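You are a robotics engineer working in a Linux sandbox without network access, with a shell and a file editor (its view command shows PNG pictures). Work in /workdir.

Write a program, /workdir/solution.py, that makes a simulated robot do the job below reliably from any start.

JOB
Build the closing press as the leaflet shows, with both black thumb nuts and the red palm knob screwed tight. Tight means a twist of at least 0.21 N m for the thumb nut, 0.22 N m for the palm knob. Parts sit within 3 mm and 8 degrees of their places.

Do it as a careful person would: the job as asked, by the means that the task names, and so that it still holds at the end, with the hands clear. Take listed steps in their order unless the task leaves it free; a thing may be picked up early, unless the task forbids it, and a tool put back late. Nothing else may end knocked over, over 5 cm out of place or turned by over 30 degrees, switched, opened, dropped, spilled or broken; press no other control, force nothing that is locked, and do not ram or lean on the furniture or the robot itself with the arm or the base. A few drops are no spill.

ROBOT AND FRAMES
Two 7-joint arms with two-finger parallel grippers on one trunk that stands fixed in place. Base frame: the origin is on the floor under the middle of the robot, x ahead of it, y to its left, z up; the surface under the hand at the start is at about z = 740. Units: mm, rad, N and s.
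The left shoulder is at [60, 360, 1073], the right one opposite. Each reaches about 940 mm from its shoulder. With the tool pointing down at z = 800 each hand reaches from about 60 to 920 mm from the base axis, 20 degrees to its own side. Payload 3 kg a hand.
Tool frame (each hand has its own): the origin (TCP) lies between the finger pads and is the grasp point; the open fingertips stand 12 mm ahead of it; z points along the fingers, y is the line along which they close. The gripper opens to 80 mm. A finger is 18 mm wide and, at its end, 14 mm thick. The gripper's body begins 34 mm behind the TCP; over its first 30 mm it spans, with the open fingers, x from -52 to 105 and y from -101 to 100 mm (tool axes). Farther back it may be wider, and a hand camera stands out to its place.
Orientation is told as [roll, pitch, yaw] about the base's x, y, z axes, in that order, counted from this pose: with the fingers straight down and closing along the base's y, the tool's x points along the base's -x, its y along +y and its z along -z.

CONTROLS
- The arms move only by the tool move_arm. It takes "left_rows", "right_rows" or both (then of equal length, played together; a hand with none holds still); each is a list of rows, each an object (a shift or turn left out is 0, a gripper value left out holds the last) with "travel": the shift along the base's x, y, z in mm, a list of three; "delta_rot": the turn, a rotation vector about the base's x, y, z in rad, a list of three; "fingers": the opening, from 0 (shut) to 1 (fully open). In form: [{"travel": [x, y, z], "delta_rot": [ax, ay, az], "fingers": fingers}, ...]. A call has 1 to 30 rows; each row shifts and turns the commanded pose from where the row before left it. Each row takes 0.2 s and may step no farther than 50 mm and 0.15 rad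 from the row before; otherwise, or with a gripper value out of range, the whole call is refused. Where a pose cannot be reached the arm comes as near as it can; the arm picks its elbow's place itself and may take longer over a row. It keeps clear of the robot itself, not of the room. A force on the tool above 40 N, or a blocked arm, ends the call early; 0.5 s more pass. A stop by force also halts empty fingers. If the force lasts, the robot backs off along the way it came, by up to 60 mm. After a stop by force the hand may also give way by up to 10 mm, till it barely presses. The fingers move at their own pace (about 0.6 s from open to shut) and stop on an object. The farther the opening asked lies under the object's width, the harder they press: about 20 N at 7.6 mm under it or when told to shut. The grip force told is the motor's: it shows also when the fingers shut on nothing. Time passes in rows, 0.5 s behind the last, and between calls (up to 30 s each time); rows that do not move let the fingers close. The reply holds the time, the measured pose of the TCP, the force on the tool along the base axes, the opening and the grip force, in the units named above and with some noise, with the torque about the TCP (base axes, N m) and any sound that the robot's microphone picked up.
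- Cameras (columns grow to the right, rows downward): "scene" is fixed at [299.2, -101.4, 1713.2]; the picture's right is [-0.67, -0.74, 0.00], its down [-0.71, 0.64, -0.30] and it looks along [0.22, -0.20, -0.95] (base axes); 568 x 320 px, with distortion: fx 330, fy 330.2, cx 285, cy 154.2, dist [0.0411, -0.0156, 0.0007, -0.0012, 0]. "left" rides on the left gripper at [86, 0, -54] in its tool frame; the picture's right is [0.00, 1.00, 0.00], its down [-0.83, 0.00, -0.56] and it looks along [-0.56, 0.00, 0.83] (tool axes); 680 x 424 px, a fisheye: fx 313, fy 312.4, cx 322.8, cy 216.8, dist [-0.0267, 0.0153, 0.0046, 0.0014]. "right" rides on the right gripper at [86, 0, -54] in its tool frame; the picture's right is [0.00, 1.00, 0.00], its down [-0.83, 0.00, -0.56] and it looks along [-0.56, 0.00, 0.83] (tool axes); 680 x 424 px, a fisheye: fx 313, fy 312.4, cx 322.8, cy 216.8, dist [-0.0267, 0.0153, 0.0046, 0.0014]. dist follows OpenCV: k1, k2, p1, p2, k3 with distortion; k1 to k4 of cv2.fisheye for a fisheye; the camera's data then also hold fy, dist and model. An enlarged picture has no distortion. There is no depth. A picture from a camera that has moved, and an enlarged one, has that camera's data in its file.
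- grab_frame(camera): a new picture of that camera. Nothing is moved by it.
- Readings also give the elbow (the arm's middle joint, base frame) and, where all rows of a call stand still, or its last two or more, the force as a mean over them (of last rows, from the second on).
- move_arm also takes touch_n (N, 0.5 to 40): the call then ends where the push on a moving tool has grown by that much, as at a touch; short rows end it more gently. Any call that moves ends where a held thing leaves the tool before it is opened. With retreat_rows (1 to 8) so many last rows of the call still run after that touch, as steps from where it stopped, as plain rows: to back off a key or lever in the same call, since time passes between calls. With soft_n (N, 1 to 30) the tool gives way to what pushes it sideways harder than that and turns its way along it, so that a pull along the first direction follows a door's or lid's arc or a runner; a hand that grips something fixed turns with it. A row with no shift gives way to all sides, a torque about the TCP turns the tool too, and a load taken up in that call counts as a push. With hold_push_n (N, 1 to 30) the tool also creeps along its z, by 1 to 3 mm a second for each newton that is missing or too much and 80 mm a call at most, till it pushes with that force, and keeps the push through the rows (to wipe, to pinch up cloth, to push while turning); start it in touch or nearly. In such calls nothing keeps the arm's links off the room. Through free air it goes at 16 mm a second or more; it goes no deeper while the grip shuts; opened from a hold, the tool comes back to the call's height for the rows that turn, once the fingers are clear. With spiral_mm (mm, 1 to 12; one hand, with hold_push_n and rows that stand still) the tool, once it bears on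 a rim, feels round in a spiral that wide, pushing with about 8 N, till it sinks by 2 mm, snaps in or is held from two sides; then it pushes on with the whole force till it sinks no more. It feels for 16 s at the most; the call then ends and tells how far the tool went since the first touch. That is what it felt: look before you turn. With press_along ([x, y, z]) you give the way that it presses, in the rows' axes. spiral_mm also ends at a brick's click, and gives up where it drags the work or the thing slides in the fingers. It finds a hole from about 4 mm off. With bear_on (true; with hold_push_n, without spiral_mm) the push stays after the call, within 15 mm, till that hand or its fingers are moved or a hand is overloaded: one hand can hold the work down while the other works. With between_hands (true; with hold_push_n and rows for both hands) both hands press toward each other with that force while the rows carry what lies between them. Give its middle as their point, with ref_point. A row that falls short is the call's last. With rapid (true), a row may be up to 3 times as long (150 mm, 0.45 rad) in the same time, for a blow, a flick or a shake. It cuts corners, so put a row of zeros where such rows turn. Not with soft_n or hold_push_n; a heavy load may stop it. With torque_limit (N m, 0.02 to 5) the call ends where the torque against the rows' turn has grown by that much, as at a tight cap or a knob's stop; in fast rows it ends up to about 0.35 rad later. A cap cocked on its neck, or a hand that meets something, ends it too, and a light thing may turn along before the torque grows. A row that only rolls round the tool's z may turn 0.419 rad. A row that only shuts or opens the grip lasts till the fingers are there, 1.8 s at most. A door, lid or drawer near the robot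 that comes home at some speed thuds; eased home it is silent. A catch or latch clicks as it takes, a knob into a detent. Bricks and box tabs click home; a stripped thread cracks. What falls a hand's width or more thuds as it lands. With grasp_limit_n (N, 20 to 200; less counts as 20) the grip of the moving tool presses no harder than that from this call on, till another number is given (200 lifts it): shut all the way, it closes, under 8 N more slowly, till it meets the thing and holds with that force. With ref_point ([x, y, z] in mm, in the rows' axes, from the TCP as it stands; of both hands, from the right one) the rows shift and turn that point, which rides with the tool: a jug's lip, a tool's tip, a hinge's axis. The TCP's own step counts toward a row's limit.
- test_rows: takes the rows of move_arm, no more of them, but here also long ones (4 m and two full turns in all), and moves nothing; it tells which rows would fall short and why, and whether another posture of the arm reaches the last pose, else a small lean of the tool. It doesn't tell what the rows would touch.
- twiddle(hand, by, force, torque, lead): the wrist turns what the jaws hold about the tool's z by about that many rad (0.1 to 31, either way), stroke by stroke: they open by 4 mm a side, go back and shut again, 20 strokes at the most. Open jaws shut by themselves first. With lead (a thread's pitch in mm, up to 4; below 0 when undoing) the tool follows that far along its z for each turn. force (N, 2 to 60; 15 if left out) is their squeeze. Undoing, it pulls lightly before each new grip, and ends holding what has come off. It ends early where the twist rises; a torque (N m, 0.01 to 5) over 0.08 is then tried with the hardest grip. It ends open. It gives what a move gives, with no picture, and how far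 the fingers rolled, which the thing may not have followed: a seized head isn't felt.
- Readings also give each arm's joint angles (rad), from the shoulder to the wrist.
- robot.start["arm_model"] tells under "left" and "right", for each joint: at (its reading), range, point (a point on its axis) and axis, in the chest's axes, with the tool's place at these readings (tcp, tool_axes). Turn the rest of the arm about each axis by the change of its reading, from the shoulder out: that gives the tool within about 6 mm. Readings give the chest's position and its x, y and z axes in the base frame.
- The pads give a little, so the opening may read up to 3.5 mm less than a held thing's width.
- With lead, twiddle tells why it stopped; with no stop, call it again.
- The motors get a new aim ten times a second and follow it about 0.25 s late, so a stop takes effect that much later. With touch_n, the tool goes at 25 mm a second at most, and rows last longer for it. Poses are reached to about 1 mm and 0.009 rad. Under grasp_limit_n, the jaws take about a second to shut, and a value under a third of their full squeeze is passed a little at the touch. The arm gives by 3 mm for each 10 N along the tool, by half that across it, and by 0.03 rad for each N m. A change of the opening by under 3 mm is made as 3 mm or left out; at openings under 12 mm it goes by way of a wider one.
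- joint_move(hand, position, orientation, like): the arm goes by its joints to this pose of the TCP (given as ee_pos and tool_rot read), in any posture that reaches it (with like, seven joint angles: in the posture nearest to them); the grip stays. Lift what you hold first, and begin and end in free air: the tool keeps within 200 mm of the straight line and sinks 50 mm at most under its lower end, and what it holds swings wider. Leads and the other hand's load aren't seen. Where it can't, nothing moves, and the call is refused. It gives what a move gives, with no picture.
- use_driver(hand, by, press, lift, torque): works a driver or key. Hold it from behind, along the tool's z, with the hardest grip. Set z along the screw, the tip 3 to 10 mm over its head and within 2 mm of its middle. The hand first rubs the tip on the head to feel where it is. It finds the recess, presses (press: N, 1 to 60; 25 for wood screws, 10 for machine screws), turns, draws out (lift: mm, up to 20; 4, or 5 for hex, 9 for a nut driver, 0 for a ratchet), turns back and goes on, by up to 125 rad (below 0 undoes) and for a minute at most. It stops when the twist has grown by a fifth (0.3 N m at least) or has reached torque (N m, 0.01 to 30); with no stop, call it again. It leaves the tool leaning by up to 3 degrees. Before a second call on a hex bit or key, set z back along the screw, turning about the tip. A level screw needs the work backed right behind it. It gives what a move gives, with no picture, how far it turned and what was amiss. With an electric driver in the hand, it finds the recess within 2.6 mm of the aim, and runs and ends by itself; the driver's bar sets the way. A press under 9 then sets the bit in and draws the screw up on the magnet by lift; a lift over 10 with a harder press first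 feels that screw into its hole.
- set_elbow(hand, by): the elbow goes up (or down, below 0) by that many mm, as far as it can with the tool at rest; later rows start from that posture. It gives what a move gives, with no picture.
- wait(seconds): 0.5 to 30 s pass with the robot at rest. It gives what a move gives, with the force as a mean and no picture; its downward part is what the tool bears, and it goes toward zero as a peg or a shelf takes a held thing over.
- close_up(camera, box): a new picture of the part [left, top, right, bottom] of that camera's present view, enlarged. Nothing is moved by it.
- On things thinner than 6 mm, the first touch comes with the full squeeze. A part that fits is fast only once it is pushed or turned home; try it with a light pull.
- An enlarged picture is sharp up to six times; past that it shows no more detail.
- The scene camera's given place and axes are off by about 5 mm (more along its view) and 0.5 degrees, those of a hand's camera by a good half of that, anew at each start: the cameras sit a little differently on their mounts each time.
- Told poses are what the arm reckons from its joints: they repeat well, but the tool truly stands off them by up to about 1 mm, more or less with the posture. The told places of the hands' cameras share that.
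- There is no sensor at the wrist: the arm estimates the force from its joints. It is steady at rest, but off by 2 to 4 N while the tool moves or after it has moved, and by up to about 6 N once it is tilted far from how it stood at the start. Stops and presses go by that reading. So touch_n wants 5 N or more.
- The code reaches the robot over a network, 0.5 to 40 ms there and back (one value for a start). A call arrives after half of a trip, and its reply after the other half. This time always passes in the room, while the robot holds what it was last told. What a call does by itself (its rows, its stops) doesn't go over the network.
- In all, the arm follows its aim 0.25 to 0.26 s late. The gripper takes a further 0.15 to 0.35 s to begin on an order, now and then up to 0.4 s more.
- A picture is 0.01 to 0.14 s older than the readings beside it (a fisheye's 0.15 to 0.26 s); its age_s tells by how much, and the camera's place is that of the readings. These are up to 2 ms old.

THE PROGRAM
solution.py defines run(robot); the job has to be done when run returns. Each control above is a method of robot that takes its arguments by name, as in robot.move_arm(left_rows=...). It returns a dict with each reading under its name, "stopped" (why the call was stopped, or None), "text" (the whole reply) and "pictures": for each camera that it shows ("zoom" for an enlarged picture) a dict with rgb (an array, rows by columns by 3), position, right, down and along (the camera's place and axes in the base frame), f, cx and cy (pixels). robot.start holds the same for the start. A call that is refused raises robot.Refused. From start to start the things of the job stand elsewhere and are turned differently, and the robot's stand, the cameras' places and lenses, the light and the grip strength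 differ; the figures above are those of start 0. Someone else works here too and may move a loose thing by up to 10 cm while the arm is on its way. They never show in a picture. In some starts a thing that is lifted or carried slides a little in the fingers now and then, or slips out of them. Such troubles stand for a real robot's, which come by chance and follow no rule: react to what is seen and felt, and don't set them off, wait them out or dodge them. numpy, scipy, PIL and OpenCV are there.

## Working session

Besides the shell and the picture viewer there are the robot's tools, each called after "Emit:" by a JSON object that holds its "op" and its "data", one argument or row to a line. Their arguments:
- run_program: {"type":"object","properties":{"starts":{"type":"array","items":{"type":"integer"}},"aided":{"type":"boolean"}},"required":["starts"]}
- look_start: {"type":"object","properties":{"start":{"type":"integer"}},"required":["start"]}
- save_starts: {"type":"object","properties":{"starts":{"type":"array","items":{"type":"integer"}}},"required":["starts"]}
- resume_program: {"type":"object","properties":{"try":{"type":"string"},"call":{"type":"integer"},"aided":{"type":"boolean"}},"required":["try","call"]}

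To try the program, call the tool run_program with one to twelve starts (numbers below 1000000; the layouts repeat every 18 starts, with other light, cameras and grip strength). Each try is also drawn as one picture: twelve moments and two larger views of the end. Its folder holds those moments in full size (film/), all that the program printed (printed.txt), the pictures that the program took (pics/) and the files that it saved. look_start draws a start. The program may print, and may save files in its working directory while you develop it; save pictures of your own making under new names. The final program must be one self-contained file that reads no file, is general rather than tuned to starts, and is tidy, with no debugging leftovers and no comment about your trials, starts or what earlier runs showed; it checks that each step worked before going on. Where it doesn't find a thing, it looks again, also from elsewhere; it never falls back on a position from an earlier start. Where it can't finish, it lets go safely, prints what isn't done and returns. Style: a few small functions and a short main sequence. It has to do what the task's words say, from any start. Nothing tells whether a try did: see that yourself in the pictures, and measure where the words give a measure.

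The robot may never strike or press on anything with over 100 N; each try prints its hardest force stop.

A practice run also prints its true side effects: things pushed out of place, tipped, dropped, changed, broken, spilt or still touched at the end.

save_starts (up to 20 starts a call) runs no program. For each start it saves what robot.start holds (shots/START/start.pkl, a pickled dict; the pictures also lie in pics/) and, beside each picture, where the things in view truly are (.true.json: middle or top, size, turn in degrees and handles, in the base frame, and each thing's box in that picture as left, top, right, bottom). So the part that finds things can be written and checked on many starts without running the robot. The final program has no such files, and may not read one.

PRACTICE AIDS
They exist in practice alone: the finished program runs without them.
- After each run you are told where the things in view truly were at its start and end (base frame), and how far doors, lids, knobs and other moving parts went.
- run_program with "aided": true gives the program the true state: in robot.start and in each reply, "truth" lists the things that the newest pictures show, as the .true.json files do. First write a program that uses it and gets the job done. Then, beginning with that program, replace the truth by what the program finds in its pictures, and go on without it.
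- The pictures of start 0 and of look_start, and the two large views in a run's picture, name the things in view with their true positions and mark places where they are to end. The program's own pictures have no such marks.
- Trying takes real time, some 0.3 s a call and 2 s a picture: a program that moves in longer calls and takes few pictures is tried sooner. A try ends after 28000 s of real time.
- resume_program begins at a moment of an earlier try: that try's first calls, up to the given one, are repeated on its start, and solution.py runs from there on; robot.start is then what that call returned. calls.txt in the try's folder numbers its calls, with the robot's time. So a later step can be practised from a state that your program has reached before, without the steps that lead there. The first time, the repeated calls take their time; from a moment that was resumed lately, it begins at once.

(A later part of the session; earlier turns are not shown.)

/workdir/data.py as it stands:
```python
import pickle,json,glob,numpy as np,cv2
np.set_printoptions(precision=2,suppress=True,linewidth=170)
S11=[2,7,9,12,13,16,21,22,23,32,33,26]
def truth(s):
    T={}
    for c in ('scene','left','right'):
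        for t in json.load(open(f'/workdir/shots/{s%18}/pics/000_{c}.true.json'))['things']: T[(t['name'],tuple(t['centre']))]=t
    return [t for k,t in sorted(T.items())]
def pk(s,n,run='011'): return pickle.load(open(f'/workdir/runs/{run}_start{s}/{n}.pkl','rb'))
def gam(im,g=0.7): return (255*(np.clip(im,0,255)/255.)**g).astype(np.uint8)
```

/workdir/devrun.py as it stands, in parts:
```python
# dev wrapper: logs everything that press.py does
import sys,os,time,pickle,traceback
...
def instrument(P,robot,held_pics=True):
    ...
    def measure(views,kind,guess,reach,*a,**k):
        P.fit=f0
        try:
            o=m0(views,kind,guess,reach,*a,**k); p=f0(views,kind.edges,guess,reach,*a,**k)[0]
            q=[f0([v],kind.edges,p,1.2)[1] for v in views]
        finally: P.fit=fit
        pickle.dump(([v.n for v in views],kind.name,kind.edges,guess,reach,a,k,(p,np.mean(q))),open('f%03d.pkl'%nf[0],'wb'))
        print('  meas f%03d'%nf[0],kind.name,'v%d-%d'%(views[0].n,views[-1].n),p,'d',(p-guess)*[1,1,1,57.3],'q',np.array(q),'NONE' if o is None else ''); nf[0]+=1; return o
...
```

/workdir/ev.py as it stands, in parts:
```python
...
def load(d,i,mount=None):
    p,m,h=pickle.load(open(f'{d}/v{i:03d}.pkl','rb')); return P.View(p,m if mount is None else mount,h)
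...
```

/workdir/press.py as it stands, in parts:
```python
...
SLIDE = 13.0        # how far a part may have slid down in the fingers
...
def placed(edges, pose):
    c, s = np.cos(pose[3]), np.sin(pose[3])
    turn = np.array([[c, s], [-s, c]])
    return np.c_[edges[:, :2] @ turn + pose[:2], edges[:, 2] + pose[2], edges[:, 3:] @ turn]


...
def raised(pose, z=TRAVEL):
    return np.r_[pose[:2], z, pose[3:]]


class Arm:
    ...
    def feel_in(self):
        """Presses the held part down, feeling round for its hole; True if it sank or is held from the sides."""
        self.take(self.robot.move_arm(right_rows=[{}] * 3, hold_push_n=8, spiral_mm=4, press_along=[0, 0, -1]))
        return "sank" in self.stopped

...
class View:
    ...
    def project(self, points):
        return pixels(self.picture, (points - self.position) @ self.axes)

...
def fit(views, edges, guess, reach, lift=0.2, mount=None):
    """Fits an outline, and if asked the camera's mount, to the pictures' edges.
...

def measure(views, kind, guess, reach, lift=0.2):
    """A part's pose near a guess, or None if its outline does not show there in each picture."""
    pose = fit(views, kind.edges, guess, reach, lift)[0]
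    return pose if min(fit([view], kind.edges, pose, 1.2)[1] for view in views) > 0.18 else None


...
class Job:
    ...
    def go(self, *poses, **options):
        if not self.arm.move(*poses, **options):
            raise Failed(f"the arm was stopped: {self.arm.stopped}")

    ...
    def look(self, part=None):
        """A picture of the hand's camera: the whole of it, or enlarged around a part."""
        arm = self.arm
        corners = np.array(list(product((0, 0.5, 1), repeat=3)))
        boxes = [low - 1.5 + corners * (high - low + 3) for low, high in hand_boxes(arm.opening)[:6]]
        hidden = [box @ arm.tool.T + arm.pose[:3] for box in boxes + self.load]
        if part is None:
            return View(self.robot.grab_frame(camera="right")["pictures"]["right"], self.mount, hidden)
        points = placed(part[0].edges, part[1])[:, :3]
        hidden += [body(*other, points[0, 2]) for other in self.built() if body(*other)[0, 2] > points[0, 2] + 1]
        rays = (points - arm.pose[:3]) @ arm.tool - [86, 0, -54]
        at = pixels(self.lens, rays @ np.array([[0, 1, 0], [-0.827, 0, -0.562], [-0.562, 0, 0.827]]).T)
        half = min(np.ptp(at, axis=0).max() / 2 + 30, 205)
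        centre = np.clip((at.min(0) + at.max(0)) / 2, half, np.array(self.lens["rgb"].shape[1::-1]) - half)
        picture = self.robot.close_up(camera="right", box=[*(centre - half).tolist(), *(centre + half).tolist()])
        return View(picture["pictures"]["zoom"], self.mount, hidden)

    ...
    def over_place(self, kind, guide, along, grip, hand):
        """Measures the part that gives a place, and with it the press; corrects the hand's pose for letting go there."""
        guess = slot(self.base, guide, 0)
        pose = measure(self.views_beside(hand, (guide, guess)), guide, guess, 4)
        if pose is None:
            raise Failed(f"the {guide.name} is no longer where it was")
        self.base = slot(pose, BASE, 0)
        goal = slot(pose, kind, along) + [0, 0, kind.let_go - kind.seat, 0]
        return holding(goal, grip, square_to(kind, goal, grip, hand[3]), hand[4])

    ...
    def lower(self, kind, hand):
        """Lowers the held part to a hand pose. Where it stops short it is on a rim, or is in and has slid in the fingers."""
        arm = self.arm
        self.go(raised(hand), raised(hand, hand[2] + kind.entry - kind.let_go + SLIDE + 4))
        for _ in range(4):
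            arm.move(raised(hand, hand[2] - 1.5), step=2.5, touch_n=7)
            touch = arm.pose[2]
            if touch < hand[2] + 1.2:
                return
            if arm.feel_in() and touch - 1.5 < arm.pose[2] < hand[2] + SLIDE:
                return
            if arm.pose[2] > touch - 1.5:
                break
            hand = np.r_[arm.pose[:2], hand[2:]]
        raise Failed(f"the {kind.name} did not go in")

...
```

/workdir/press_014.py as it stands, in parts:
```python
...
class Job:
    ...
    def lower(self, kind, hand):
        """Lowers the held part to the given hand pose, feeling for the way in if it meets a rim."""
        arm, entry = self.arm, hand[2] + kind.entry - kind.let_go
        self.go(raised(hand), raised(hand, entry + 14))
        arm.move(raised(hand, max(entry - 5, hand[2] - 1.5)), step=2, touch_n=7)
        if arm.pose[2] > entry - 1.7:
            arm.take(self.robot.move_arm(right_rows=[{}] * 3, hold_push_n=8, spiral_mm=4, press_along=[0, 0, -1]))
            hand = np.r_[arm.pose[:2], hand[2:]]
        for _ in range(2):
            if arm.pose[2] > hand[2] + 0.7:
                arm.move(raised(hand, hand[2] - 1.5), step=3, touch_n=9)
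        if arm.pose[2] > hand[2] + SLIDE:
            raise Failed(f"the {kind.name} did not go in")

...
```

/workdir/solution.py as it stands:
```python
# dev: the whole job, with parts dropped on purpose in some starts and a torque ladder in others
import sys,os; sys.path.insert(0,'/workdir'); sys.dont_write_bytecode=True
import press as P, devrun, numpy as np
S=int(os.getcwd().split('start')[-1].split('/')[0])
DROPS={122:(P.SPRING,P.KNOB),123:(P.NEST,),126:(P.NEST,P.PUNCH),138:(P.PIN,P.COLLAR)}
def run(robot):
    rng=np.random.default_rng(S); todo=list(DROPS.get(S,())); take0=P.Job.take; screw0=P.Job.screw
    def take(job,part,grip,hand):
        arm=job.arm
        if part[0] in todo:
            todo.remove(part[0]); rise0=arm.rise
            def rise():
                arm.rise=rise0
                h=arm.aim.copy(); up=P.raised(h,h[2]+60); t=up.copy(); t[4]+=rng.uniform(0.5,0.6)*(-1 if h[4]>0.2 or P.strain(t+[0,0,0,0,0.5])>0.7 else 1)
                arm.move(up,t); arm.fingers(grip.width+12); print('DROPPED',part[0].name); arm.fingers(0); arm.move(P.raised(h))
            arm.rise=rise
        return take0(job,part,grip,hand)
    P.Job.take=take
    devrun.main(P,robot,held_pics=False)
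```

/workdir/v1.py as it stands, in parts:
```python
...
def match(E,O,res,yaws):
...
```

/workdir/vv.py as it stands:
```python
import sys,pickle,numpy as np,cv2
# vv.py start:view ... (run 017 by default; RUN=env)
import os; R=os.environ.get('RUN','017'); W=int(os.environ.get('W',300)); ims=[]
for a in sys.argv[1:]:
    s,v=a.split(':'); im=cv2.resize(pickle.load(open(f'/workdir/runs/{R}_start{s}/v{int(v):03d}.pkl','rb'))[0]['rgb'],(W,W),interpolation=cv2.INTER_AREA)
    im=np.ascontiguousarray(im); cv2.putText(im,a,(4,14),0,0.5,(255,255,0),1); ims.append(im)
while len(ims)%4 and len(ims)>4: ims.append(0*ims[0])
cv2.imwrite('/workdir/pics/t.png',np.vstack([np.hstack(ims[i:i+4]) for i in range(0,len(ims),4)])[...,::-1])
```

```bash
cd /workdir && RUN=018 python vv.py 128:143 128:144 128:215 128:216; grep -h "meas.*NONE" runs/01[678]_start*/log.txt | cut -c1-140 | grep -E "base|die block|ram plate" | head -40; sed -n 864,875p runs/018_start128/log.txt | cut -c1-200; grep -A6 ">over_place.*palm" runs/018_start128/log.txt | grep -E "over_place|meas" | cut -c1-200
```

```text
  meas f096 ram plate v155-156 [ 676.41 -392.31  740.04    1.18] d [0.59 1.65 0.02 0.03] q [0.28 0.14] NONE
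  meas f018 die block v26-27 [ 463.44 -337.72  740.      3.09] d [-0.44  0.74  0.    0.1 ] q [0.99 0.02] NONE
  meas f018 die block v26-27 [ 263.63 -265.95  740.02    1.52] d [-0.71  0.13  0.    0.11] q [0.97 0.04] NONE
  meas f110 base v143-144 [ 417.95 -298.78  740.01    1.4 ] d [ 0.19  0.09  0.01 -0.01] q [0.7  0.16] NONE
  meas f148 ram plate v215-216 [ 417.31 -298.36  824.02    1.41] d [-0.1   0.09  0.02 -0.09] q [0.24 0.07] NONE
 missing ()
 >plan t1435 #709 (((palm knob [ 227.17 -488.13  740.01    0.  ])) palm knob [ 417.42 -298.44  863.      1.41])
 <plan ((palm knob [ 227.17 -488.13  740.01    0.  ]) Grip(44,14.0,0.0,0.00) [ 227.17 -488.13  766.99   -0.65    0.45] [ 417.42 -298.44  889.98    0.85    0.45]) cpu 0.1
 >take t1435 #710 ((palm knob [ 227.17 -488.13  740.01    0.  ]) Grip(44,14.0,0.0,0.00) [ 227.17 -488.13  766.99   -0.65    0.45])
   #711 t1437 move_5 -> [ 228.  -488.1  935.4] rot[ 0.    0.45 -0.64] F[ 2. -3.  1.] T[0.25 0.02 0.  ] op53.9 gf0 el[ -44. -330. 1381.]  {"right joints allow a turn about the tool's z of": [3.142, -4.
   #713 t1439 move_6 -> [ 226.7 -487.5  807. ] rot[ 0.    0.45 -0.65] F[ 2. -2.  1.] T[ 0.09 -0.07 -0.13] op53.9 gf0 el[ 109. -405. 1393.]  {"right joints allow a turn about the tool's z of": [1.92, -
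  meas f151 palm knob v234-235 [ 227.08 -488.19  740.04    0.  ] d [-0.08 -0.05  0.03 -0.01] q [0.94 0.92] 
   #715 t1440 move_3 -> [ 226.8 -487.5  807.1] rot[ 0.    0.45 -0.65] F[ 2. -2.  1.] T[ 0.1  -0.04 -0.14] op53.9 gf0 el[ 109. -405. 1393.]  {"right joints allow a turn about the tool's z of": [1.92, -
   #716 t1443 move_13{'touch_n': 10} -> [ 227.7 -488.2  767.8] rot[ 0.    0.45 -0.64] F[ 2. -1.  2.] T[ 0.17 -0.06 -0.01] op53.9 gf0 el[ 170. -425. 1373.]  {"right joints allow a turn about the tool's
   #717 t1445 move_1{'grasp_limit_n': 60} -> [ 227.7 -488.1  767.8] rot[ 0.    0.45 -0.64] F[ 2. -1.  2.] T[ 0.16 -0.04  0.  ] op43.0 gf20 el[ 171. -425. 1373.]  {"right joints allow a turn about the 
   #718 t1447 move_9 -> [ 226.7 -488.   936. ] rot[ 0.    0.45 -0.64] F[ 0. -2.  2.] T[ 0.16 -0.17 -0.05] op43.0 gf20 el[ -47. -332. 1380.]  {"right joints allow a turn about the tool's z of": [3.142,
 <take Grip(44,14.8,0.4,0.00) cpu 0.2
 >over_place t1369 #661 (palm knob ram plate 0 Grip(44,13.6,0.5,0.00) [ 417.42 -298.44  889.73    0.85    0.6 ])
  meas f148 ram plate v215-216 [ 417.31 -298.36  824.02    1.41] d [-0.1   0.09  0.02 -0.09] q [0.24 0.07] NONE
 FAILED over_place the ram plate is no longer where it was
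 >over_place t1447 #718 (palm knob ram plate 0 Grip(44,14.8,0.4,0.00) [ 417.42 -298.44  889.98    0.85    0.45])
  meas f152 ram plate v236-237 [ 417.28 -298.1   824.01    1.41] d [-0.13  0.34  0.01 -0.13] q [0.23 0.27] 
 <over_place [ 417.57 -297.77  890.76    0.85    0.45] cpu 0.2
 >over_place t1620 #734 (palm knob ram plate 0 Grip(44,14.8,0.4,0.00) [ 417.57 -297.77  890.76    0.85    0.45])
  meas f153 ram plate v238-239 [ 417.49 -298.35  824.01    1.41] d [ 0.21 -0.25  0.01 -0.01] q [0.39 0.27] 
 <over_place [ 417.78 -298.02  890.76    0.85    0.45] cpu 0.2
```

View /workdir/pics/t.png

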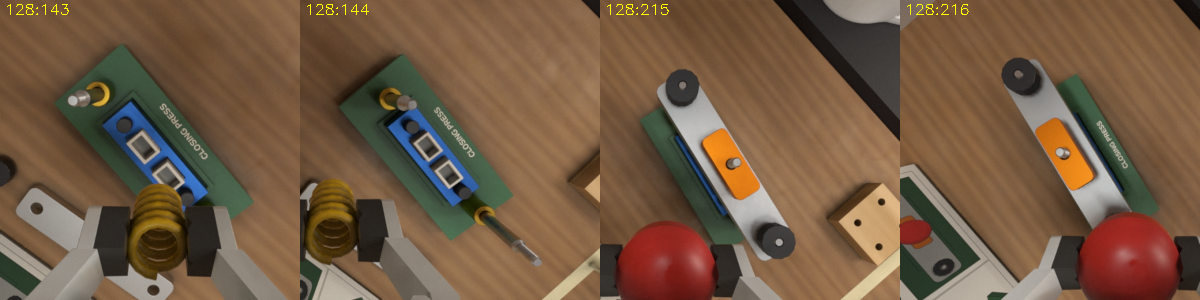

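```bash
cd /workdir && cat > tq.py <<'E'
import glob,re,collections,numpy as np
Q=collections.defaultdict(list)
for f in sorted(glob.glob('runs/01[4-8]_start*/log.txt')):
    ctx=None
    for l in open(f):
        m=re.match(r' >(over_place|seated|take) t\d+ #\d+ \(+([a-z ]+)',l)
        if m: ctx=(m[1],m[2].strip())
        m=re.match(r'  meas f(\d+) .* q \[(.*)\]',l)
        if m and ctx: Q[ctx].append((min(map(float,m[2].split())),max(map(float,m[2].split())),f.split('/')[1],int(m[1])))
for k,v in Q.items():
    v.sort(); print(k,len(v),'med %.2f'%np.median([a[0] for a in v]),[(a[0],a[1]) for a in v[:6]])
import pickle; pickle.dump(dict(Q),open('Q.pkl','wb'))
E
python tq.py
```

```text
('take', 'die block') 73 med 0.84 [(0.02, 0.99), (0.04, 0.97), (0.04, 0.99), (0.53, 0.99), (0.55, 0.76), (0.56, 0.78)]
('seated', 'die block') 32 med 0.98 [(0.68, 0.75), (0.77, 0.98), (0.82, 0.99), (0.91, 0.98), (0.93, 0.98), (0.94, 0.98)]
('take', 'locating pin') 130 med 0.92 [(0.01, 0.03), (0.51, 0.93), (0.65, 0.79), (0.7, 0.96), (0.73, 0.96), (0.74, 0.96)]
('seated', 'locating pin') 66 med 0.96 [(0.52, 0.97), (0.53, 0.97), (0.57, 0.96), (0.65, 0.96), (0.73, 0.97), (0.79, 0.96)]
('take', 'lock nest') 147 med 0.79 [(0.03, 0.79), (0.04, 0.93), (0.34, 0.92), (0.57, 0.87), (0.57, 0.88), (0.58, 0.83)]
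('seated', 'lock nest') 62 med 0.91 [(0.65, 0.74), (0.83, 0.92), (0.85, 0.92), (0.86, 0.87), (0.87, 0.93), (0.87, 0.93)]
('take', 'stop collar') 129 med 0.80 [(0.01, 0.94), (0.01, 0.98), (0.02, 0.97), (0.22, 0.52), (0.42, 0.72), (0.45, 0.6)]
('seated', 'stop collar') 60 med 0.45 [(0.32, 0.43), (0.33, 0.39), (0.34, 0.44), (0.35, 0.38), (0.35, 0.47), (0.36, 0.47)]
('take', 'return spring') 126 med 0.69 [(0.02, 0.72), (0.02, 0.82), (0.04, 0.87), (0.11, 0.81), (0.14, 0.33), (0.23, 0.33)]
('seated', 'return spring') 57 med 0.53 [(0.39, 0.48), (0.39, 0.66), (0.42, 0.48), (0.42, 0.5), (0.42, 0.53), (0.44, 0.47)]
('take', 'ram plate') 51 med 0.63 [(0.03, 0.97), (0.14, 0.28), (0.18, 0.28), (0.25, 0.76), (0.32, 0.55), (0.32, 0.57)]
('seated', 'ram plate') 27 med 0.75 [(0.46, 0.6), (0.5, 0.73), (0.53, 0.69), (0.54, 0.63), (0.54, 0.68), (0.6, 0.79)]
('take', 'thumb nut') 102 med 0.80 [(0.25, 0.44), (0.32, 0.71), (0.44, 0.69), (0.45, 0.8), (0.46, 0.86), (0.47, 0.85)]
('seated', 'thumb nut') 54 med 0.74 [(0.04, 0.07), (0.08, 0.18), (0.09, 0.12), (0.65, 0.83), (0.67, 0.82), (0.68, 0.72)]
('take', 'punch') 99 med 0.80 [(0.06, 0.25), (0.07, 0.22), (0.31, 0.4), (0.31, 0.42), (0.34, 0.41), (0.35, 0.76)]
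('seated', 'punch') 42 med 0.69 [(0.51, 0.78), (0.55, 0.84), (0.56, 0.78), (0.57, 0.74), (0.57, 0.76), (0.57, 0.79)]
('take', 'keeper bar') 62 med 0.98 [(0.37, 0.52), (0.44, 0.62), (0.48, 0.48), (0.54, 0.63), (0.62, 0.62), (0.62, 0.65)]
('seated', 'keeper bar') 20 med 0.86 [(0.82, 0.9), (0.83, 0.89), (0.84, 0.86), (0.84, 0.87), (0.85, 0.88), (0.85, 0.88)]
('take', 'palm knob') 81 med 0.70 [(0.01, 0.97), (0.02, 0.93), (0.28, 0.33), (0.32, 0.39), (0.37, 0.68), (0.39, 0.65)]
('seated', 'palm knob') 18 med 0.64 [(0.57, 0.58), (0.62, 0.66), (0.62, 0.66), (0.63, 0.66), (0.63, 0.66), (0.63, 0.66)]
('over_place', 'die block base') 10 med 0.76 [(0.55, 0.71), (0.59, 0.79), (0.68, 0.91), (0.7, 0.86), (0.75, 0.82), (0.76, 0.78)]
('over_place', 'locating pin die block') 21 med 0.89 [(0.32, 0.86), (0.8, 0.87), (0.8, 0.93), (0.84, 0.92), (0.88, 0.96), (0.88, 0.97)]
('over_place', 'lock nest die block') 20 med 0.93 [(0.74, 0.9), (0.79, 0.91), (0.89, 0.91), (0.9, 0.9), (0.9, 0.9), (0.9, 0.9)]
('over_place', 'stop collar base') 20 med 0.56 [(0.39, 0.74), (0.4, 0.75), (0.47, 0.77), (0.48, 0.74), (0.51, 0.89), (0.53, 0.82)]
('over_place', 'return spring base') 21 med 0.57 [(0.16, 0.7), (0.35, 0.85), (0.35, 0.88), (0.39, 0.64), (0.47, 0.78), (0.53, 0.75)]
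('over_place', 'ram plate base') 10 med 0.59 [(0.41, 0.52), (0.42, 0.9), (0.44, 0.91), (0.58, 0.69), (0.59, 0.72), (0.6, 0.92)]
('over_place', 'thumb nut ram plate') 41 med 0.56 [(0.23, 0.33), (0.25, 0.67), (0.26, 0.32), (0.27, 0.33), (0.27, 0.47), (0.28, 0.48)]
('over_place', 'punch ram plate') 20 med 0.56 [(0.32, 0.64), (0.39, 0.44), (0.41, 0.61), (0.43, 0.67), (0.43, 0.67), (0.44, 0.6)]
('over_place', 'keeper bar ram plate') 10 med 0.64 [(0.31, 0.39), (0.32, 0.53), (0.45, 0.46), (0.59, 0.65), (0.62, 0.68), (0.65, 0.65)]
('over_place', 'palm knob ram plate') 26 med 0.43 [(0.07, 0.24), (0.23, 0.27), (0.27, 0.39), (0.28, 0.43), (0.29, 0.53), (0.29, 0.56)]
```

```bash
cd /workdir && cat > tq2.py <<'E'
import pickle
from ev import *
Q=pickle.load(open('Q.pkl','rb'))
ims=[]
for k,v in Q.items():
    for lo,hi,d,f in v:
        if 0.05<lo<0.2 and k[0]=='take':
            vs,name,edges,guess,reach,a,kk,o=pickle.load(open(f'runs/{d}/f{f:03d}.pkl','rb'))
            print(k,lo,hi,d,f,vs,o[0]-guess)
            col=[]
            for i in vs:
                V=load('runs/'+d,i); im=V.picture['rgb'].copy()
                for p in V.project(P.placed(edges,o[0])[::3,:3]): cv2.circle(im,tuple(np.round(p).astype(int).tolist()),1,(0,255,0),-1)
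                col.append(cv2.resize(im,(260,260),interpolation=cv2.INTER_AREA))
            ims.append(np.vstack(col))
cv2.imwrite('pics/t.png',np.hstack(ims)[...,::-1])
E
python tq2.py
```

```text
('take', 'return spring') 0.11 0.81 015_start102 19 [29, 30] [-0.75  1.32  0.   -0.01]
('take', 'return spring') 0.14 0.33 017_start125 94 [171, 172] [-2.09  1.33  0.   -0.09]
('take', 'ram plate') 0.14 0.28 017_start54 96 [155, 156] [0.59 1.65 0.02 0.  ]
('take', 'ram plate') 0.18 0.28 017_start54 105 [173, 174] [-0.01  0.56  0.02  0.  ]
('take', 'punch') 0.06 0.25 014_start62 90 [179, 180] [ 1.42 -1.63  0.   -0.  ]
('take', 'punch') 0.07 0.22 014_start62 86 [161, 162] [ 1.01 -1.2   0.   -0.  ]
```

View /workdir/pics/t.png

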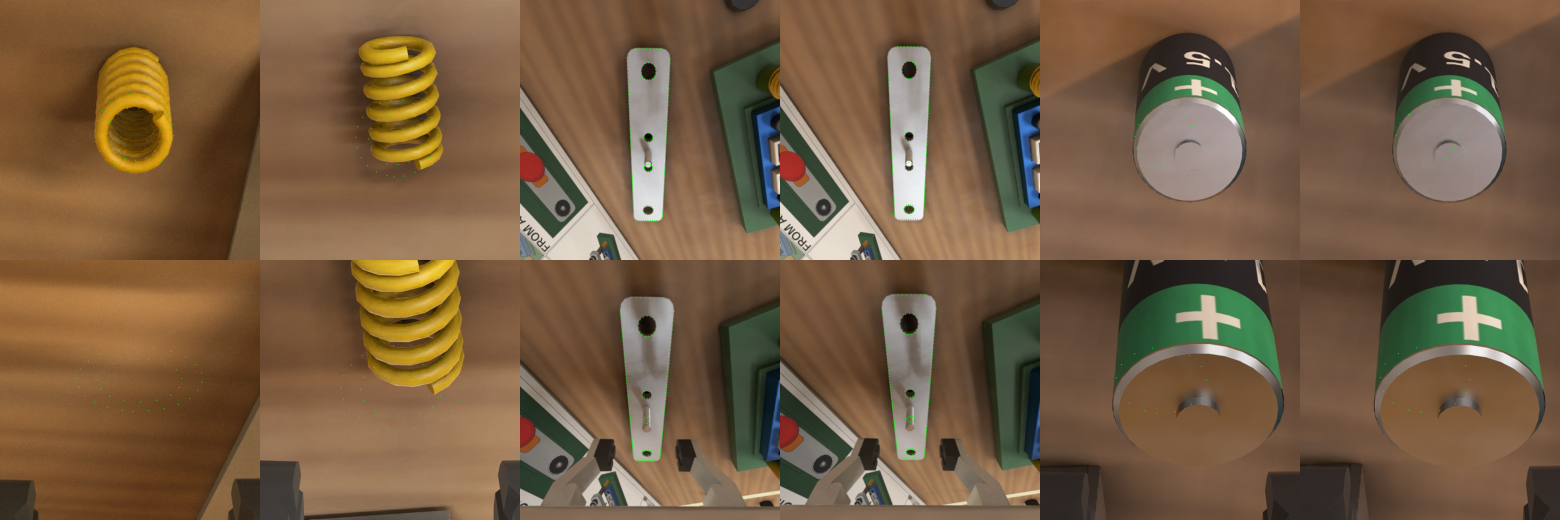

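```bash
cd /workdir && python - <<'E'
s=open('press.py').read()
def rep(a,b):
    global s
    assert s.count(a)==1,a
    s=s.replace(a,b)
rep('''        arm = self.arm
        self.go(raised(hand), raised(hand, hand[2] + kind.entry - kind.let_go + SLIDE + 4))
''','''        arm, entry = self.arm, hand[2] + kind.entry - kind.let_go
        self.go(raised(hand), raised(hand, entry + SLIDE + 4))
''')
rep('''            if arm.feel_in() and touch - 1.5 < arm.pose[2] < hand[2] + SLIDE:
''','''            inside = arm.feel_in() or touch < entry - 3.5
            if inside and touch - 1.5 < arm.pose[2] < hand[2] + SLIDE:
''')
rep('''def measure(views, kind, guess, reach, lift=0.2):
    """A part's pose near a guess, or None if its outline does not show there in each picture."""
    pose = fit(views, kind.edges, guess, reach, lift)[0]
    return pose if min(fit([view], kind.edges, pose, 1.2)[1] for view in views) > 0.18 else None
''','''def measure(views, kind, guess, reach, lift=0.2, need=all):
    """A part's pose near a guess, or None if its outline does not show there in all, or any, of the pictures."""
    pose = fit(views, kind.edges, guess, reach, lift)[0]
    return pose if need(fit([view], kind.edges, pose, 1.2)[1] > 0.18 for view in views) else None
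''')
rep("guide, guess, 4)\n","guide, guess, 4, need=any)\n")
open('press.py','w').write(s)
s=open('devrun.py').read()
s=s.replace("p=f0(views,kind.edges,guess,reach,*a,**k)[0]","k.pop('need',0); p=f0(views,kind.edges,guess,reach,*a,**k)[0]")
open('devrun.py','w').write(s)
E
python -m pyflakes press.py 2>&1 | head; python -c "import press" && cp press.py press_019.py && cp press.py solution.py; df -h /workdir | tail -1; du -sh runs
```

```text
python3.13: No module named pyflakes
/dev/vda        252G   19G   63G  23% /
17G	runs
```

Emit:
{"op": "run_program", "data": {
  "starts": [140,141,142,143,144,145,146,147,148,149]
}}

```text
start 140: the program ran to its end; ended at 1319 s after 545 calls; force stops 1, the hardest at 40 N; side effects: none; picture: runs/019_start140/film.png
truly, at the start (base frame, mm): press base middle [544.0, -341.0, 796.0], turned -88.0 degrees; die block middle [381.0, -369.0, 748.0], turned -89.0 degrees; ram plate middle [656.0, -208.0, 762.0], turned -81.0 degrees; keeper bar middle [496.0, -554.0, 745.0], turned -66.0 degrees; lock nest middle [388.0, -267.0, 753.0], turned 179.0 degrees; locating pin middle [536.0, -140.0, 759.0], turned -32.0 degrees; punch middle [594.0, -127.0, 762.0], turned -39.0 degrees; stop collar middle [582.0, -514.0, 754.0], turned -46.0 degrees; return spring middle [702.0, -446.0, 758.0], turned 16.0 degrees; lock nest middle [430.0, -416.0, 753.0], turned 172.0 degrees; locating pin middle [521.0, -490.0, 759.0], turned -57.0 degrees; punch middle [430.0, -233.0, 762.0], turned 50.0 degrees; stop collar middle [369.0, -23.0, 754.0], turned 12.0 degrees; return spring middle [425.0, -532.0, 758.0], turned -170.0 degrees; thumb nut middle [654.0, -357.0, 748.0], turned -35.0 degrees; thumb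 nut middle [751.0, -602.0, 748.0], turned -4.0 degrees
truly, at the end (base frame, mm): press base middle [544.0, -341.0, 796.0], turned -89.0 degrees; die block middle [544.0, -341.0, 768.0], turned 91.0 degrees; ram plate middle [544.0, -341.0, 846.0], turned -88.0 degrees; keeper bar middle [545.0, -342.0, 851.0], turned -88.0 degrees; lock nest middle [544.0, -359.0, 773.0], turned 91.0 degrees; locating pin middle [545.0, -386.0, 769.0], turned 1.0 degrees; punch middle [545.0, -359.0, 824.0], turned -4.0 degrees; stop collar middle [546.0, -422.0, 774.0], turned -47.0 degrees; return spring middle [542.0, -261.0, 806.0], turned 102.0 degrees; lock nest middle [543.0, -323.0, 773.0], turned 91.0 degrees; locating pin middle [543.0, -296.0, 769.0], turned -178.0 degrees; punch middle [544.0, -322.0, 824.0], turned 93.0 degrees; stop collar middle [541.0, -261.0, 774.0], turned -6.0 degrees; return spring middle [546.0, -420.0, 806.0], turned -162.0 degrees; thumb nut middle [542.0, -261.0, 844.0], turned 168.0 degrees; thumb nut middle [546.0, -421.0, 844.0], turned -28.0 degrees
Looking again: the return spring is not in the fingers.
Looking again: the keeper bar is no longer where it was.
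The press is built, with both thumb nuts and the palm knob tight.

start 141: the program ran to its end; ended at 1435 s after 608 calls; force stops 0; side effects: none; picture: runs/019_start141/film.png
truly, at the start (base frame, mm): press base middle [595.0, -340.0, 796.0], turned -90.0 degrees; die block middle [463.0, -338.0, 748.0], turned -3.0 degrees; ram plate middle [696.0, -371.0, 762.0], turned -78.0 degrees; keeper bar middle [514.0, -494.0, 745.0], turned 34.0 degrees; lock nest middle [548.0, -73.0, 753.0], turned 158.0 degrees; locating pin middle [646.0, -167.0, 759.0], turned -91.0 degrees; punch middle [511.0, -279.0, 762.0], turned 129.0 degrees; stop collar middle [636.0, -127.0, 754.0], turned 72.0 degrees; return spring middle [796.0, -342.0, 758.0], turned 65.0 degrees; lock nest middle [461.0, -227.0, 753.0], turned 129.0 degrees; locating pin middle [578.0, -196.0, 759.0], turned -46.0 degrees; punch middle [417.0, -236.0, 762.0], turned 100.0 degrees; stop collar middle [691.0, -108.0, 754.0], turned 24.0 degrees; return spring middle [503.0, -618.0, 758.0], turned -14.0 degrees; thumb nut middle [586.0, -511.0, 748.0], turned 113.0 degrees; thumb nut middle [731.0, -563.0, 748.0], turned -25.0 degrees
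truly, at the end (base frame, mm): press base middle [594.0, -340.0, 796.0], turned -90.0 degrees; die block middle [595.0, -340.0, 768.0], turned 90.0 degrees; ram plate middle [594.0, -341.0, 846.0], turned -90.0 degrees; keeper bar middle [594.0, -342.0, 851.0], turned 90.0 degrees; lock nest middle [595.0, -358.0, 773.0], turned -90.0 degrees; locating pin middle [595.0, -295.0, 769.0], turned 105.0 degrees; punch middle [594.0, -359.0, 824.0], turned -109.0 degrees; stop collar middle [595.0, -260.0, 774.0], turned -166.0 degrees; return spring middle [595.0, -260.0, 806.0], turned -38.0 degrees; lock nest middle [595.0, -321.0, 773.0], turned 90.0 degrees; locating pin middle [594.0, -385.0, 769.0], turned -28.0 degrees; punch middle [594.0, -322.0, 824.0], turned 5.0 degrees; stop collar middle [594.0, -420.0, 774.0], turned 24.0 degrees; return spring middle [595.0, -419.0, 806.0], turned -14.0 degrees; thumb nut middle [595.0, -260.0, 844.0], turned 90.0 degrees; thumb nut middle [594.0, -420.0, 844.0], turned -40.0 degrees
Looking again: the lock nest is not in the fingers.
Looking again: the stop collar is no longer where it was.
Looking again: the return spring is not in the fingers.
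The press is built, with both thumb nuts and the palm knob tight.

start 142: the program ran to its end; ended at 1216 s after 495 calls; force stops 0; side effects: none; picture: runs/019_start142/film.png
truly, at the start (base frame, mm): press base middle [516.0, -310.0, 796.0], turned -92.0 degrees; die block middle [347.0, -256.0, 748.0], turned -73.0 degrees; ram plate middle [615.0, -290.0, 762.0], turned -88.0 degrees; keeper bar middle [411.0, -381.0, 745.0], turned -157.0 degrees; lock nest middle [319.0, -106.0, 753.0], turned -173.0 degrees; locating pin middle [589.0, -133.0, 759.0], turned -86.0 degrees; punch middle [579.0, -94.0, 762.0], turned -84.0 degrees; stop collar middle [421.0, -230.0, 754.0], turned 53.0 degrees; return spring middle [415.0, -275.0, 758.0], turned -74.0 degrees; lock nest middle [523.0, -154.0, 753.0], turned 69.0 degrees; locating pin middle [636.0, -33.0, 759.0], turned 81.0 degrees; punch middle [432.0, -173.0, 762.0], turned -72.0 degrees; stop collar middle [364.0, -2.0, 754.0], turned -84.0 degrees; return spring middle [433.0, -453.0, 758.0], turned 32.0 degrees; thumb nut middle [610.0, -472.0, 748.0], turned -81.0 degrees; thumb nut middle [428.0, -558.0, 748.0], turned 42.0 degrees
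truly, at the end (base frame, mm): press base middle [515.0, -309.0, 796.0], turned -91.0 degrees; die block middle [514.0, -310.0, 768.0], turned 89.0 degrees; ram plate middle [514.0, -309.0, 846.0], turned -91.0 degrees; keeper bar middle [514.0, -309.0, 851.0], turned -91.0 degrees; lock nest middle [514.0, -327.0, 773.0], turned -91.0 degrees; locating pin middle [514.0, -355.0, 769.0], turned -86.0 degrees; punch middle [514.0, -327.0, 824.0], turned -49.0 degrees; stop collar middle [513.0, -389.0, 774.0], turned 62.0 degrees; return spring middle [517.0, -228.0, 806.0], turned -58.0 degrees; lock nest middle [514.0, -292.0, 773.0], turned -91.0 degrees; locating pin middle [515.0, -265.0, 769.0], turned -73.0 degrees; punch middle [515.0, -291.0, 824.0], turned -3.0 degrees; stop collar middle [516.0, -229.0, 774.0], turned -95.0 degrees; return spring middle [514.0, -389.0, 806.0], turned 32.0 degrees; thumb nut middle [516.0, -229.0, 844.0], turned -86.0 degrees; thumb nut middle [513.0, -389.0, 844.0], turned 18.0 degrees
Looking again: the lock nest is no longer where it was.
The press is built, with both thumb nuts and the palm knob tight.

start 143: the program ran to its end; ended at 1117 s after 441 calls; force stops 2, the hardest at 40 N; side effects: none; picture: runs/019_start143/film.png
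truly, at the start (base frame, mm): press base middle [496.0, -312.0, 796.0], turned -88.0 degrees; die block middle [375.0, -360.0, 748.0], turned 81.0 degrees; ram plate middle [623.0, -287.0, 762.0], turned -90.0 degrees; keeper bar middle [649.0, -432.0, 745.0], turned -33.0 degrees; lock nest middle [319.0, -112.0, 753.0], turned 40.0 degrees; locating pin middle [518.0, -64.0, 759.0], turned 115.0 degrees; punch middle [313.0, -24.0, 762.0], turned 140.0 degrees; stop collar middle [668.0, -131.0, 754.0], turned -4.0 degrees; return spring middle [430.0, -456.0, 758.0], turned -147.0 degrees; lock nest middle [641.0, -78.0, 753.0], turned 126.0 degrees; locating pin middle [316.0, -177.0, 759.0], turned -179.0 degrees; punch middle [543.0, -125.0, 762.0], turned 172.0 degrees; stop collar middle [470.0, -165.0, 754.0], turned -131.0 degrees; return spring middle [333.0, -520.0, 758.0], turned 123.0 degrees; thumb nut middle [557.0, -478.0, 748.0], turned 23.0 degrees; thumb nut middle [507.0, -558.0, 748.0], turned -70.0 degrees
truly, at the end (base frame, mm): press base middle [496.0, -312.0, 796.0], turned -88.0 degrees; die block middle [495.0, -312.0, 768.0], turned -88.0 degrees; ram plate middle [496.0, -312.0, 846.0], turned -88.0 degrees; keeper bar middle [496.0, -312.0, 851.0], turned 91.0 degrees; lock nest middle [496.0, -330.0, 773.0], turned 92.0 degrees; locating pin middle [496.0, -357.0, 769.0], turned 141.0 degrees; punch middle [497.0, -329.0, 824.0], turned 174.0 degrees; stop collar middle [494.0, -232.0, 774.0], turned 14.0 degrees; return spring middle [498.0, -391.0, 806.0], turned -146.0 degrees; lock nest middle [494.0, -294.0, 773.0], turned -88.0 degrees; locating pin middle [494.0, -267.0, 769.0], turned 105.0 degrees; punch middle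 [496.0, -294.0, 824.0], turned -145.0 degrees; stop collar middle [498.0, -391.0, 774.0], turned -138.0 degrees; return spring middle [494.0, -232.0, 806.0], turned 149.0 degrees; thumb nut middle [493.0, -232.0, 844.0], turned -20.0 degrees; thumb nut middle [498.0, -392.0, 844.0], turned -94.0 degrees
The press is built, with both thumb nuts and the palm knob tight.

start 144: the program ran to its end; ended at 1130 s after 459 calls; force stops 0; side effects: none; picture: runs/019_start144/film.png
truly, at the start (base frame, mm): press base middle [545.0, -340.0, 796.0], turned -90.0 degrees; die block middle [428.0, -335.0, 748.0], turned -89.0 degrees; ram plate middle [675.0, -393.0, 762.0], turned 68.0 degrees; keeper bar middle [453.0, -503.0, 745.0], turned 58.0 degrees; lock nest middle [607.0, -119.0, 753.0], turned -95.0 degrees; locating pin middle [363.0, -259.0, 759.0], turned 102.0 degrees; punch middle [432.0, -240.0, 762.0], turned -140.0 degrees; stop collar middle [448.0, -55.0, 754.0], turned -39.0 degrees; return spring middle [673.0, -556.0, 758.0], turned 37.0 degrees; lock nest middle [376.0, -212.0, 753.0], turned 76.0 degrees; locating pin middle [377.0, -468.0, 759.0], turned -27.0 degrees; punch middle [644.0, -128.0, 762.0], turned 6.0 degrees; stop collar middle [703.0, -220.0, 754.0], turned -42.0 degrees; return spring middle [368.0, -535.0, 758.0], turned 134.0 degrees; thumb nut middle [552.0, -491.0, 748.0], turned -154.0 degrees; thumb nut middle [592.0, -573.0, 748.0], turned 82.0 degrees
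truly, at the end (base frame, mm): press base middle [544.0, -340.0, 796.0], turned -90.0 degrees; die block middle [544.0, -341.0, 768.0], turned -90.0 degrees; ram plate middle [545.0, -340.0, 846.0], turned 90.0 degrees; keeper bar middle [545.0, -339.0, 851.0], turned 90.0 degrees; lock nest middle [544.0, -323.0, 773.0], turned 90.0 degrees; locating pin middle [543.0, -386.0, 769.0], turned 136.0 degrees; punch middle [545.0, -321.0, 824.0], turned -89.0 degrees; stop collar middle [545.0, -260.0, 774.0], turned -64.0 degrees; return spring middle [544.0, -420.0, 806.0], turned 37.0 degrees; lock nest middle [544.0, -358.0, 773.0], turned 90.0 degrees; locating pin middle [544.0, -296.0, 769.0], turned -99.0 degrees; punch middle [545.0, -357.0, 824.0], turned 40.0 degrees; stop collar middle [544.0, -419.0, 774.0], turned -25.0 degrees; return spring middle [545.0, -260.0, 806.0], turned 83.0 degrees; thumb nut middle [544.0, -260.0, 844.0], turned 172.0 degrees; thumb nut middle [544.0, -420.0, 844.0], turned 59.0 degrees
The press is built, with both thumb nuts and the palm knob tight.

start 145: the program ran to its end; ended at 1222 s after 496 calls; force stops 1, the hardest at 40 N; side effects: none; picture: runs/019_start145/film.png
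truly, at the start (base frame, mm): press base middle [495.0, -390.0, 796.0], turned -90.0 degrees; die block middle [375.0, -435.0, 748.0], turned 4.0 degrees; ram plate middle [639.0, -410.0, 762.0], turned -92.0 degrees; keeper bar middle [408.0, -575.0, 745.0], turned -85.0 degrees; lock nest middle [358.0, -342.0, 753.0], turned -179.0 degrees; locating pin middle [400.0, -326.0, 759.0], turned -9.0 degrees; punch middle [331.0, -101.0, 762.0], turned -9.0 degrees; stop collar middle [616.0, -214.0, 754.0], turned 10.0 degrees; return spring middle [507.0, -641.0, 758.0], turned 3.0 degrees; lock nest middle [479.0, -168.0, 753.0], turned 63.0 degrees; locating pin middle [413.0, -106.0, 759.0], turned 37.0 degrees; punch middle [396.0, -290.0, 762.0], turned -67.0 degrees; stop collar middle [504.0, -556.0, 754.0], turned 87.0 degrees; return spring middle [724.0, -578.0, 758.0], turned 68.0 degrees; thumb nut middle [328.0, -295.0, 748.0], turned 155.0 degrees; thumb nut middle [576.0, -543.0, 748.0], turned 57.0 degrees
truly, at the end (base frame, mm): press base middle [494.0, -390.0, 796.0], turned -91.0 degrees; die block middle [493.0, -390.0, 768.0], turned 89.0 degrees; ram plate middle [494.0, -391.0, 846.0], turned -91.0 degrees; keeper bar middle [494.0, -390.0, 851.0], turned -91.0 degrees; lock nest middle [493.0, -372.0, 773.0], turned -91.0 degrees; locating pin middle [494.0, -345.0, 769.0], turned -158.0 degrees; punch middle [493.0, -409.0, 824.0], turned 22.0 degrees; stop collar middle [495.0, -311.0, 774.0], turned 11.0 degrees; return spring middle [494.0, -309.0, 806.0], turned 46.0 degrees; lock nest middle [492.0, -408.0, 773.0], turned 89.0 degrees; locating pin middle [492.0, -435.0, 769.0], turned 45.0 degrees; punch middle [494.0,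 -372.0, 824.0], turned -7.0 degrees; stop collar middle [492.0, -470.0, 774.0], turned 86.0 degrees; return spring middle [492.0, -471.0, 806.0], turned 78.0 degrees; thumb nut middle [495.0, -310.0, 844.0], turned -150.0 degrees; thumb nut middle [493.0, -470.0, 844.0], turned 63.0 degrees
Looking again: the thumb nut is not at its place.
The press is built, with both thumb nuts and the palm knob tight.

start 146: the program ran to its end; ended at 1155 s after 474 calls; force stops 0; side effects: none; picture: runs/019_start146/film.png
truly, at the start (base frame, mm): press base middle [418.0, -299.0, 796.0], turned -100.0 degrees; die block middle [264.0, -266.0, 748.0], turned -93.0 degrees; ram plate middle [547.0, -278.0, 762.0], turned -88.0 degrees; keeper bar middle [351.0, -547.0, 745.0], turned -145.0 degrees; lock nest middle [390.0, -153.0, 753.0], turned -107.0 degrees; locating pin middle [403.0, -83.0, 759.0], turned 29.0 degrees; punch middle [389.0, -24.0, 762.0], turned 18.0 degrees; stop collar middle [448.0, -104.0, 754.0], turned 100.0 degrees; return spring middle [248.0, -393.0, 758.0], turned 154.0 degrees; lock nest middle [252.0, -21.0, 753.0], turned -96.0 degrees; locating pin middle [277.0, -168.0, 759.0], turned 169.0 degrees; punch middle [512.0, -51.0, 762.0], turned -60.0 degrees; stop collar middle [512.0, -133.0, 754.0], turned -165.0 degrees; return spring middle [298.0, -393.0, 758.0], turned -29.0 degrees; thumb nut middle [502.0, -480.0, 748.0], turned 36.0 degrees; thumb nut middle [544.0, -413.0, 748.0], turned -15.0 degrees
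truly, at the end (base frame, mm): press base middle [417.0, -299.0, 796.0], turned -100.0 degrees; die block middle [416.0, -299.0, 768.0], turned -101.0 degrees; ram plate middle [417.0, -298.0, 846.0], turned -100.0 degrees; keeper bar middle [416.0, -298.0, 851.0], turned -101.0 degrees; lock nest middle [413.0, -316.0, 773.0], turned -101.0 degrees; locating pin middle [408.0, -342.0, 769.0], turned 65.0 degrees; punch middle [420.0, -280.0, 824.0], turned -16.0 degrees; stop collar middle [403.0, -377.0, 774.0], turned 100.0 degrees; return spring middle [431.0, -219.0, 806.0], turned -164.0 degrees; lock nest middle [420.0, -280.0, 773.0], turned 79.0 degrees; locating pin middle [425.0, -254.0, 769.0], turned 40.0 degrees; punch middle [414.0, -315.0, 824.0], turned -35.0 degrees; stop collar middle [430.0, -220.0, 774.0], turned -148.0 degrees; return spring middle [402.0, -378.0, 806.0], turned 40.0 degrees; thumb nut middle [403.0, -378.0, 844.0], turned 12.0 degrees; thumb nut middle [431.0, -220.0, 844.0], turned 3.0 degrees
The press is built, with both thumb nuts and the palm knob tight.

start 147: the program ran to its end; ended at 1179 s after 475 calls; force stops 0; side effects: none; picture: runs/019_start147/film.png
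truly, at the start (base frame, mm): press base middle [526.0, -303.0, 796.0], turned -93.0 degrees; die block middle [358.0, -242.0, 748.0], turned -92.0 degrees; ram plate middle [642.0, -337.0, 762.0], turned -93.0 degrees; keeper bar middle [419.0, -517.0, 745.0], turned -138.0 degrees; lock nest middle [315.0, -60.0, 753.0], turned -69.0 degrees; locating pin middle [468.0, -116.0, 759.0], turned -140.0 degrees; punch middle [413.0, -311.0, 762.0], turned 1.0 degrees; stop collar middle [534.0, -129.0, 754.0], turned -91.0 degrees; return spring middle [299.0, -313.0, 758.0], turned -129.0 degrees; lock nest middle [604.0, -95.0, 753.0], turned -30.0 degrees; locating pin middle [535.0, -3.0, 759.0], turned -157.0 degrees; punch middle [408.0, -228.0, 762.0], turned 141.0 degrees; stop collar middle [636.0, -202.0, 754.0], turned -143.0 degrees; return spring middle [481.0, -471.0, 758.0], turned 60.0 degrees; thumb nut middle [387.0, -382.0, 748.0], turned -69.0 degrees; thumb nut middle [345.0, -470.0, 748.0], turned -176.0 degrees
truly, at the end (base frame, mm): press base middle [525.0, -303.0, 796.0], turned -94.0 degrees; die block middle [524.0, -302.0, 768.0], turned -94.0 degrees; ram plate middle [525.0, -303.0, 846.0], turned -94.0 degrees; keeper bar middle [525.0, -304.0, 851.0], turned -94.0 degrees; lock nest middle [523.0, -320.0, 773.0], turned -94.0 degrees; locating pin middle [527.0, -258.0, 769.0], turned 134.0 degrees; punch middle [527.0, -285.0, 824.0], turned 61.0 degrees; stop collar middle [519.0, -383.0, 774.0], turned -92.0 degrees; return spring middle [530.0, -224.0, 806.0], turned -77.0 degrees; lock nest middle [525.0, -284.0, 773.0], turned -93.0 degrees; locating pin middle [522.0, -348.0, 769.0], turned -133.0 degrees; punch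 middle [524.0, -322.0, 824.0], turned -176.0 degrees; stop collar middle [529.0, -224.0, 774.0], turned -58.0 degrees; return spring middle [520.0, -383.0, 806.0], turned 60.0 degrees; thumb nut middle [520.0, -383.0, 844.0], turned -58.0 degrees; thumb nut middle [530.0, -223.0, 844.0], turned -167.0 degrees
Looking again: the ram plate is no longer where it was.
The press is built, with both thumb nuts and the palm knob tight.

start 148: the program ran to its end; ended at 1301 s after 543 calls; force stops 0; side effects: none; picture: runs/019_start148/film.png
truly, at the start (base frame, mm): press base middle [495.0, -290.0, 796.0], turned -90.0 degrees; die block middle [353.0, -302.0, 748.0], turned -92.0 degrees; ram plate middle [621.0, -296.0, 762.0], turned -89.0 degrees; keeper bar middle [480.0, -452.0, 745.0], turned -134.0 degrees; lock nest middle [302.0, -52.0, 753.0], turned 56.0 degrees; locating pin middle [538.0, -136.0, 759.0], turned 173.0 degrees; punch middle [370.0, -178.0, 762.0], turned -21.0 degrees; stop collar middle [618.0, -125.0, 754.0], turned 30.0 degrees; return spring middle [490.0, -529.0, 758.0], turned 95.0 degrees; lock nest middle [665.0, -295.0, 753.0], turned 90.0 degrees; locating pin middle [328.0, -134.0, 759.0], turned -154.0 degrees; punch middle [394.0, -397.0, 762.0], turned 56.0 degrees; stop collar middle [571.0, -285.0, 754.0], turned 178.0 degrees; return spring middle [418.0, -522.0, 758.0], turned 105.0 degrees; thumb nut middle [384.0, -462.0, 748.0], turned 42.0 degrees; thumb nut middle [631.0, -538.0, 748.0], turned -168.0 degrees
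truly, at the end (base frame, mm): press base middle [493.0, -290.0, 796.0], turned -90.0 degrees; die block middle [494.0, -289.0, 768.0], turned 90.0 degrees; ram plate middle [494.0, -290.0, 846.0], turned -90.0 degrees; keeper bar middle [495.0, -290.0, 851.0], turned -90.0 degrees; lock nest middle [493.0, -307.0, 773.0], turned 90.0 degrees; locating pin middle [493.0, -334.0, 769.0], turned -142.0 degrees; punch middle [494.0, -307.0, 824.0], turned 22.0 degrees; stop collar middle [492.0, -370.0, 774.0], turned 4.0 degrees; return spring middle [492.0, -371.0, 806.0], turned 94.0 degrees; lock nest middle [494.0, -272.0, 773.0], turned 90.0 degrees; locating pin middle [494.0, -244.0, 769.0], turned 94.0 degrees; punch middle [494.0, -271.0, 824.0], turned 108.0 degrees; stop collar middle [494.0, -211.0, 774.0], turned -122.0 degrees; return spring middle [494.0, -211.0, 806.0], turned 120.0 degrees; thumb nut middle [494.0, -210.0, 844.0], turned -100.0 degrees; thumb nut middle [493.0, -370.0, 844.0], turned 108.0 degrees
Looking again: the stop collar is no longer where it was.
Looking again: the keeper bar is not in the fingers.
The press is built, with both thumb nuts and the palm knob tight.

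start 149: the program ran to its end; ended at 1286 s after 520 calls; force stops 0; side effects: none; picture: runs/019_start149/film.png
truly, at the start (base frame, mm): press base middle [604.0, -320.0, 796.0], turned -98.0 degrees; die block middle [414.0, -108.0, 748.0], turned -91.0 degrees; ram plate middle [724.0, -340.0, 762.0], turned -103.0 degrees; keeper bar middle [499.0, -266.0, 745.0], turned 177.0 degrees; lock nest middle [589.0, -128.0, 753.0], turned 154.0 degrees; locating pin middle [710.0, -174.0, 759.0], turned 35.0 degrees; punch middle [424.0, -212.0, 762.0], turned -54.0 degrees; stop collar middle [487.0, -414.0, 754.0], turned 114.0 degrees; return spring middle [745.0, -507.0, 758.0], turned 149.0 degrees; lock nest middle [729.0, -129.0, 753.0], turned 86.0 degrees; locating pin middle [512.0, -323.0, 759.0], turned -122.0 degrees; punch middle [465.0, -330.0, 762.0], turned 118.0 degrees; stop collar middle [676.0, -132.0, 754.0], turned -8.0 degrees; return spring middle [472.0, -510.0, 758.0], turned -137.0 degrees; thumb nut middle [811.0, -567.0, 748.0], turned -175.0 degrees; thumb nut middle [561.0, -514.0, 748.0], turned -55.0 degrees
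truly, at the end (base frame, mm): press base middle [604.0, -320.0, 796.0], turned -97.0 degrees; die block middle [604.0, -320.0, 768.0], turned -98.0 degrees; ram plate middle [604.0, -320.0, 846.0], turned -98.0 degrees; keeper bar middle [604.0, -320.0, 851.0], turned -98.0 degrees; lock nest middle [601.0, -338.0, 773.0], turned -98.0 degrees; locating pin middle [598.0, -365.0, 769.0], turned 42.0 degrees; punch middle [606.0, -302.0, 824.0], turned 30.0 degrees; stop collar middle [614.0, -241.0, 774.0], turned -160.0 degrees; return spring middle [593.0, -400.0, 806.0], turned 150.0 degrees; lock nest middle [607.0, -303.0, 773.0], turned -97.0 degrees; locating pin middle [610.0, -276.0, 769.0], turned 154.0 degrees; punch middle [602.0, -338.0, 824.0], turned 143.0 degrees; stop collar middle [594.0, -399.0, 774.0], turned -7.0 degrees; thumb nut middle [614.0, -241.0, 844.0], turned -170.0 degrees; thumb nut middle [593.0, -399.0, 844.0], turned -135.0 degrees; palm knob middle [604.0, -320.0, 874.0], turned -36.0 degrees
Looking again: the return spring is not in the fingers.
The press is built, with both thumb nuts and the palm knob tight.
```

```bash
cd /workdir; ls runs/019_start140 runs/019_start140/film | head -40; grep -n -E "twiddle|torque_limit" runs/019_start145/calls.txt | cut -c1-420; for s in 140 141 142 143 144 145 146 147 148 149; do echo "== $s"; grep -n -i -E "force on the tool (was|is|above|rose)|40 N|blocked" runs/019_start$s/calls.txt | cut -c1-300; done
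```

```text
runs/019_start140:
calls.txt
film
film.png
pics
printed.txt
solution.py

runs/019_start140/film:
00_0s.png
01_42s.png
02_65s.png
03_140s.png
04_175s.png
05_243s.png
06_312s.png
07_445s.png
08_551s.png
09_957s.png
10_1128s.png
11_1319s.png
292:292 526.2 s twiddle
293:293 589.0 s twiddle
294:294 614.7 s twiddle
350:350 712.2 s twiddle
382:382 818.0 s twiddle
383:383 879.0 s twiddle
384:384 904.9 s twiddle
480:480 1106.6 s twiddle
481:481 1172.3 s twiddle
482:482 1207.2 s twiddle
== 140
== 141
== 142
== 143
== 144
== 145
== 146
== 147
== 148
== 149
```

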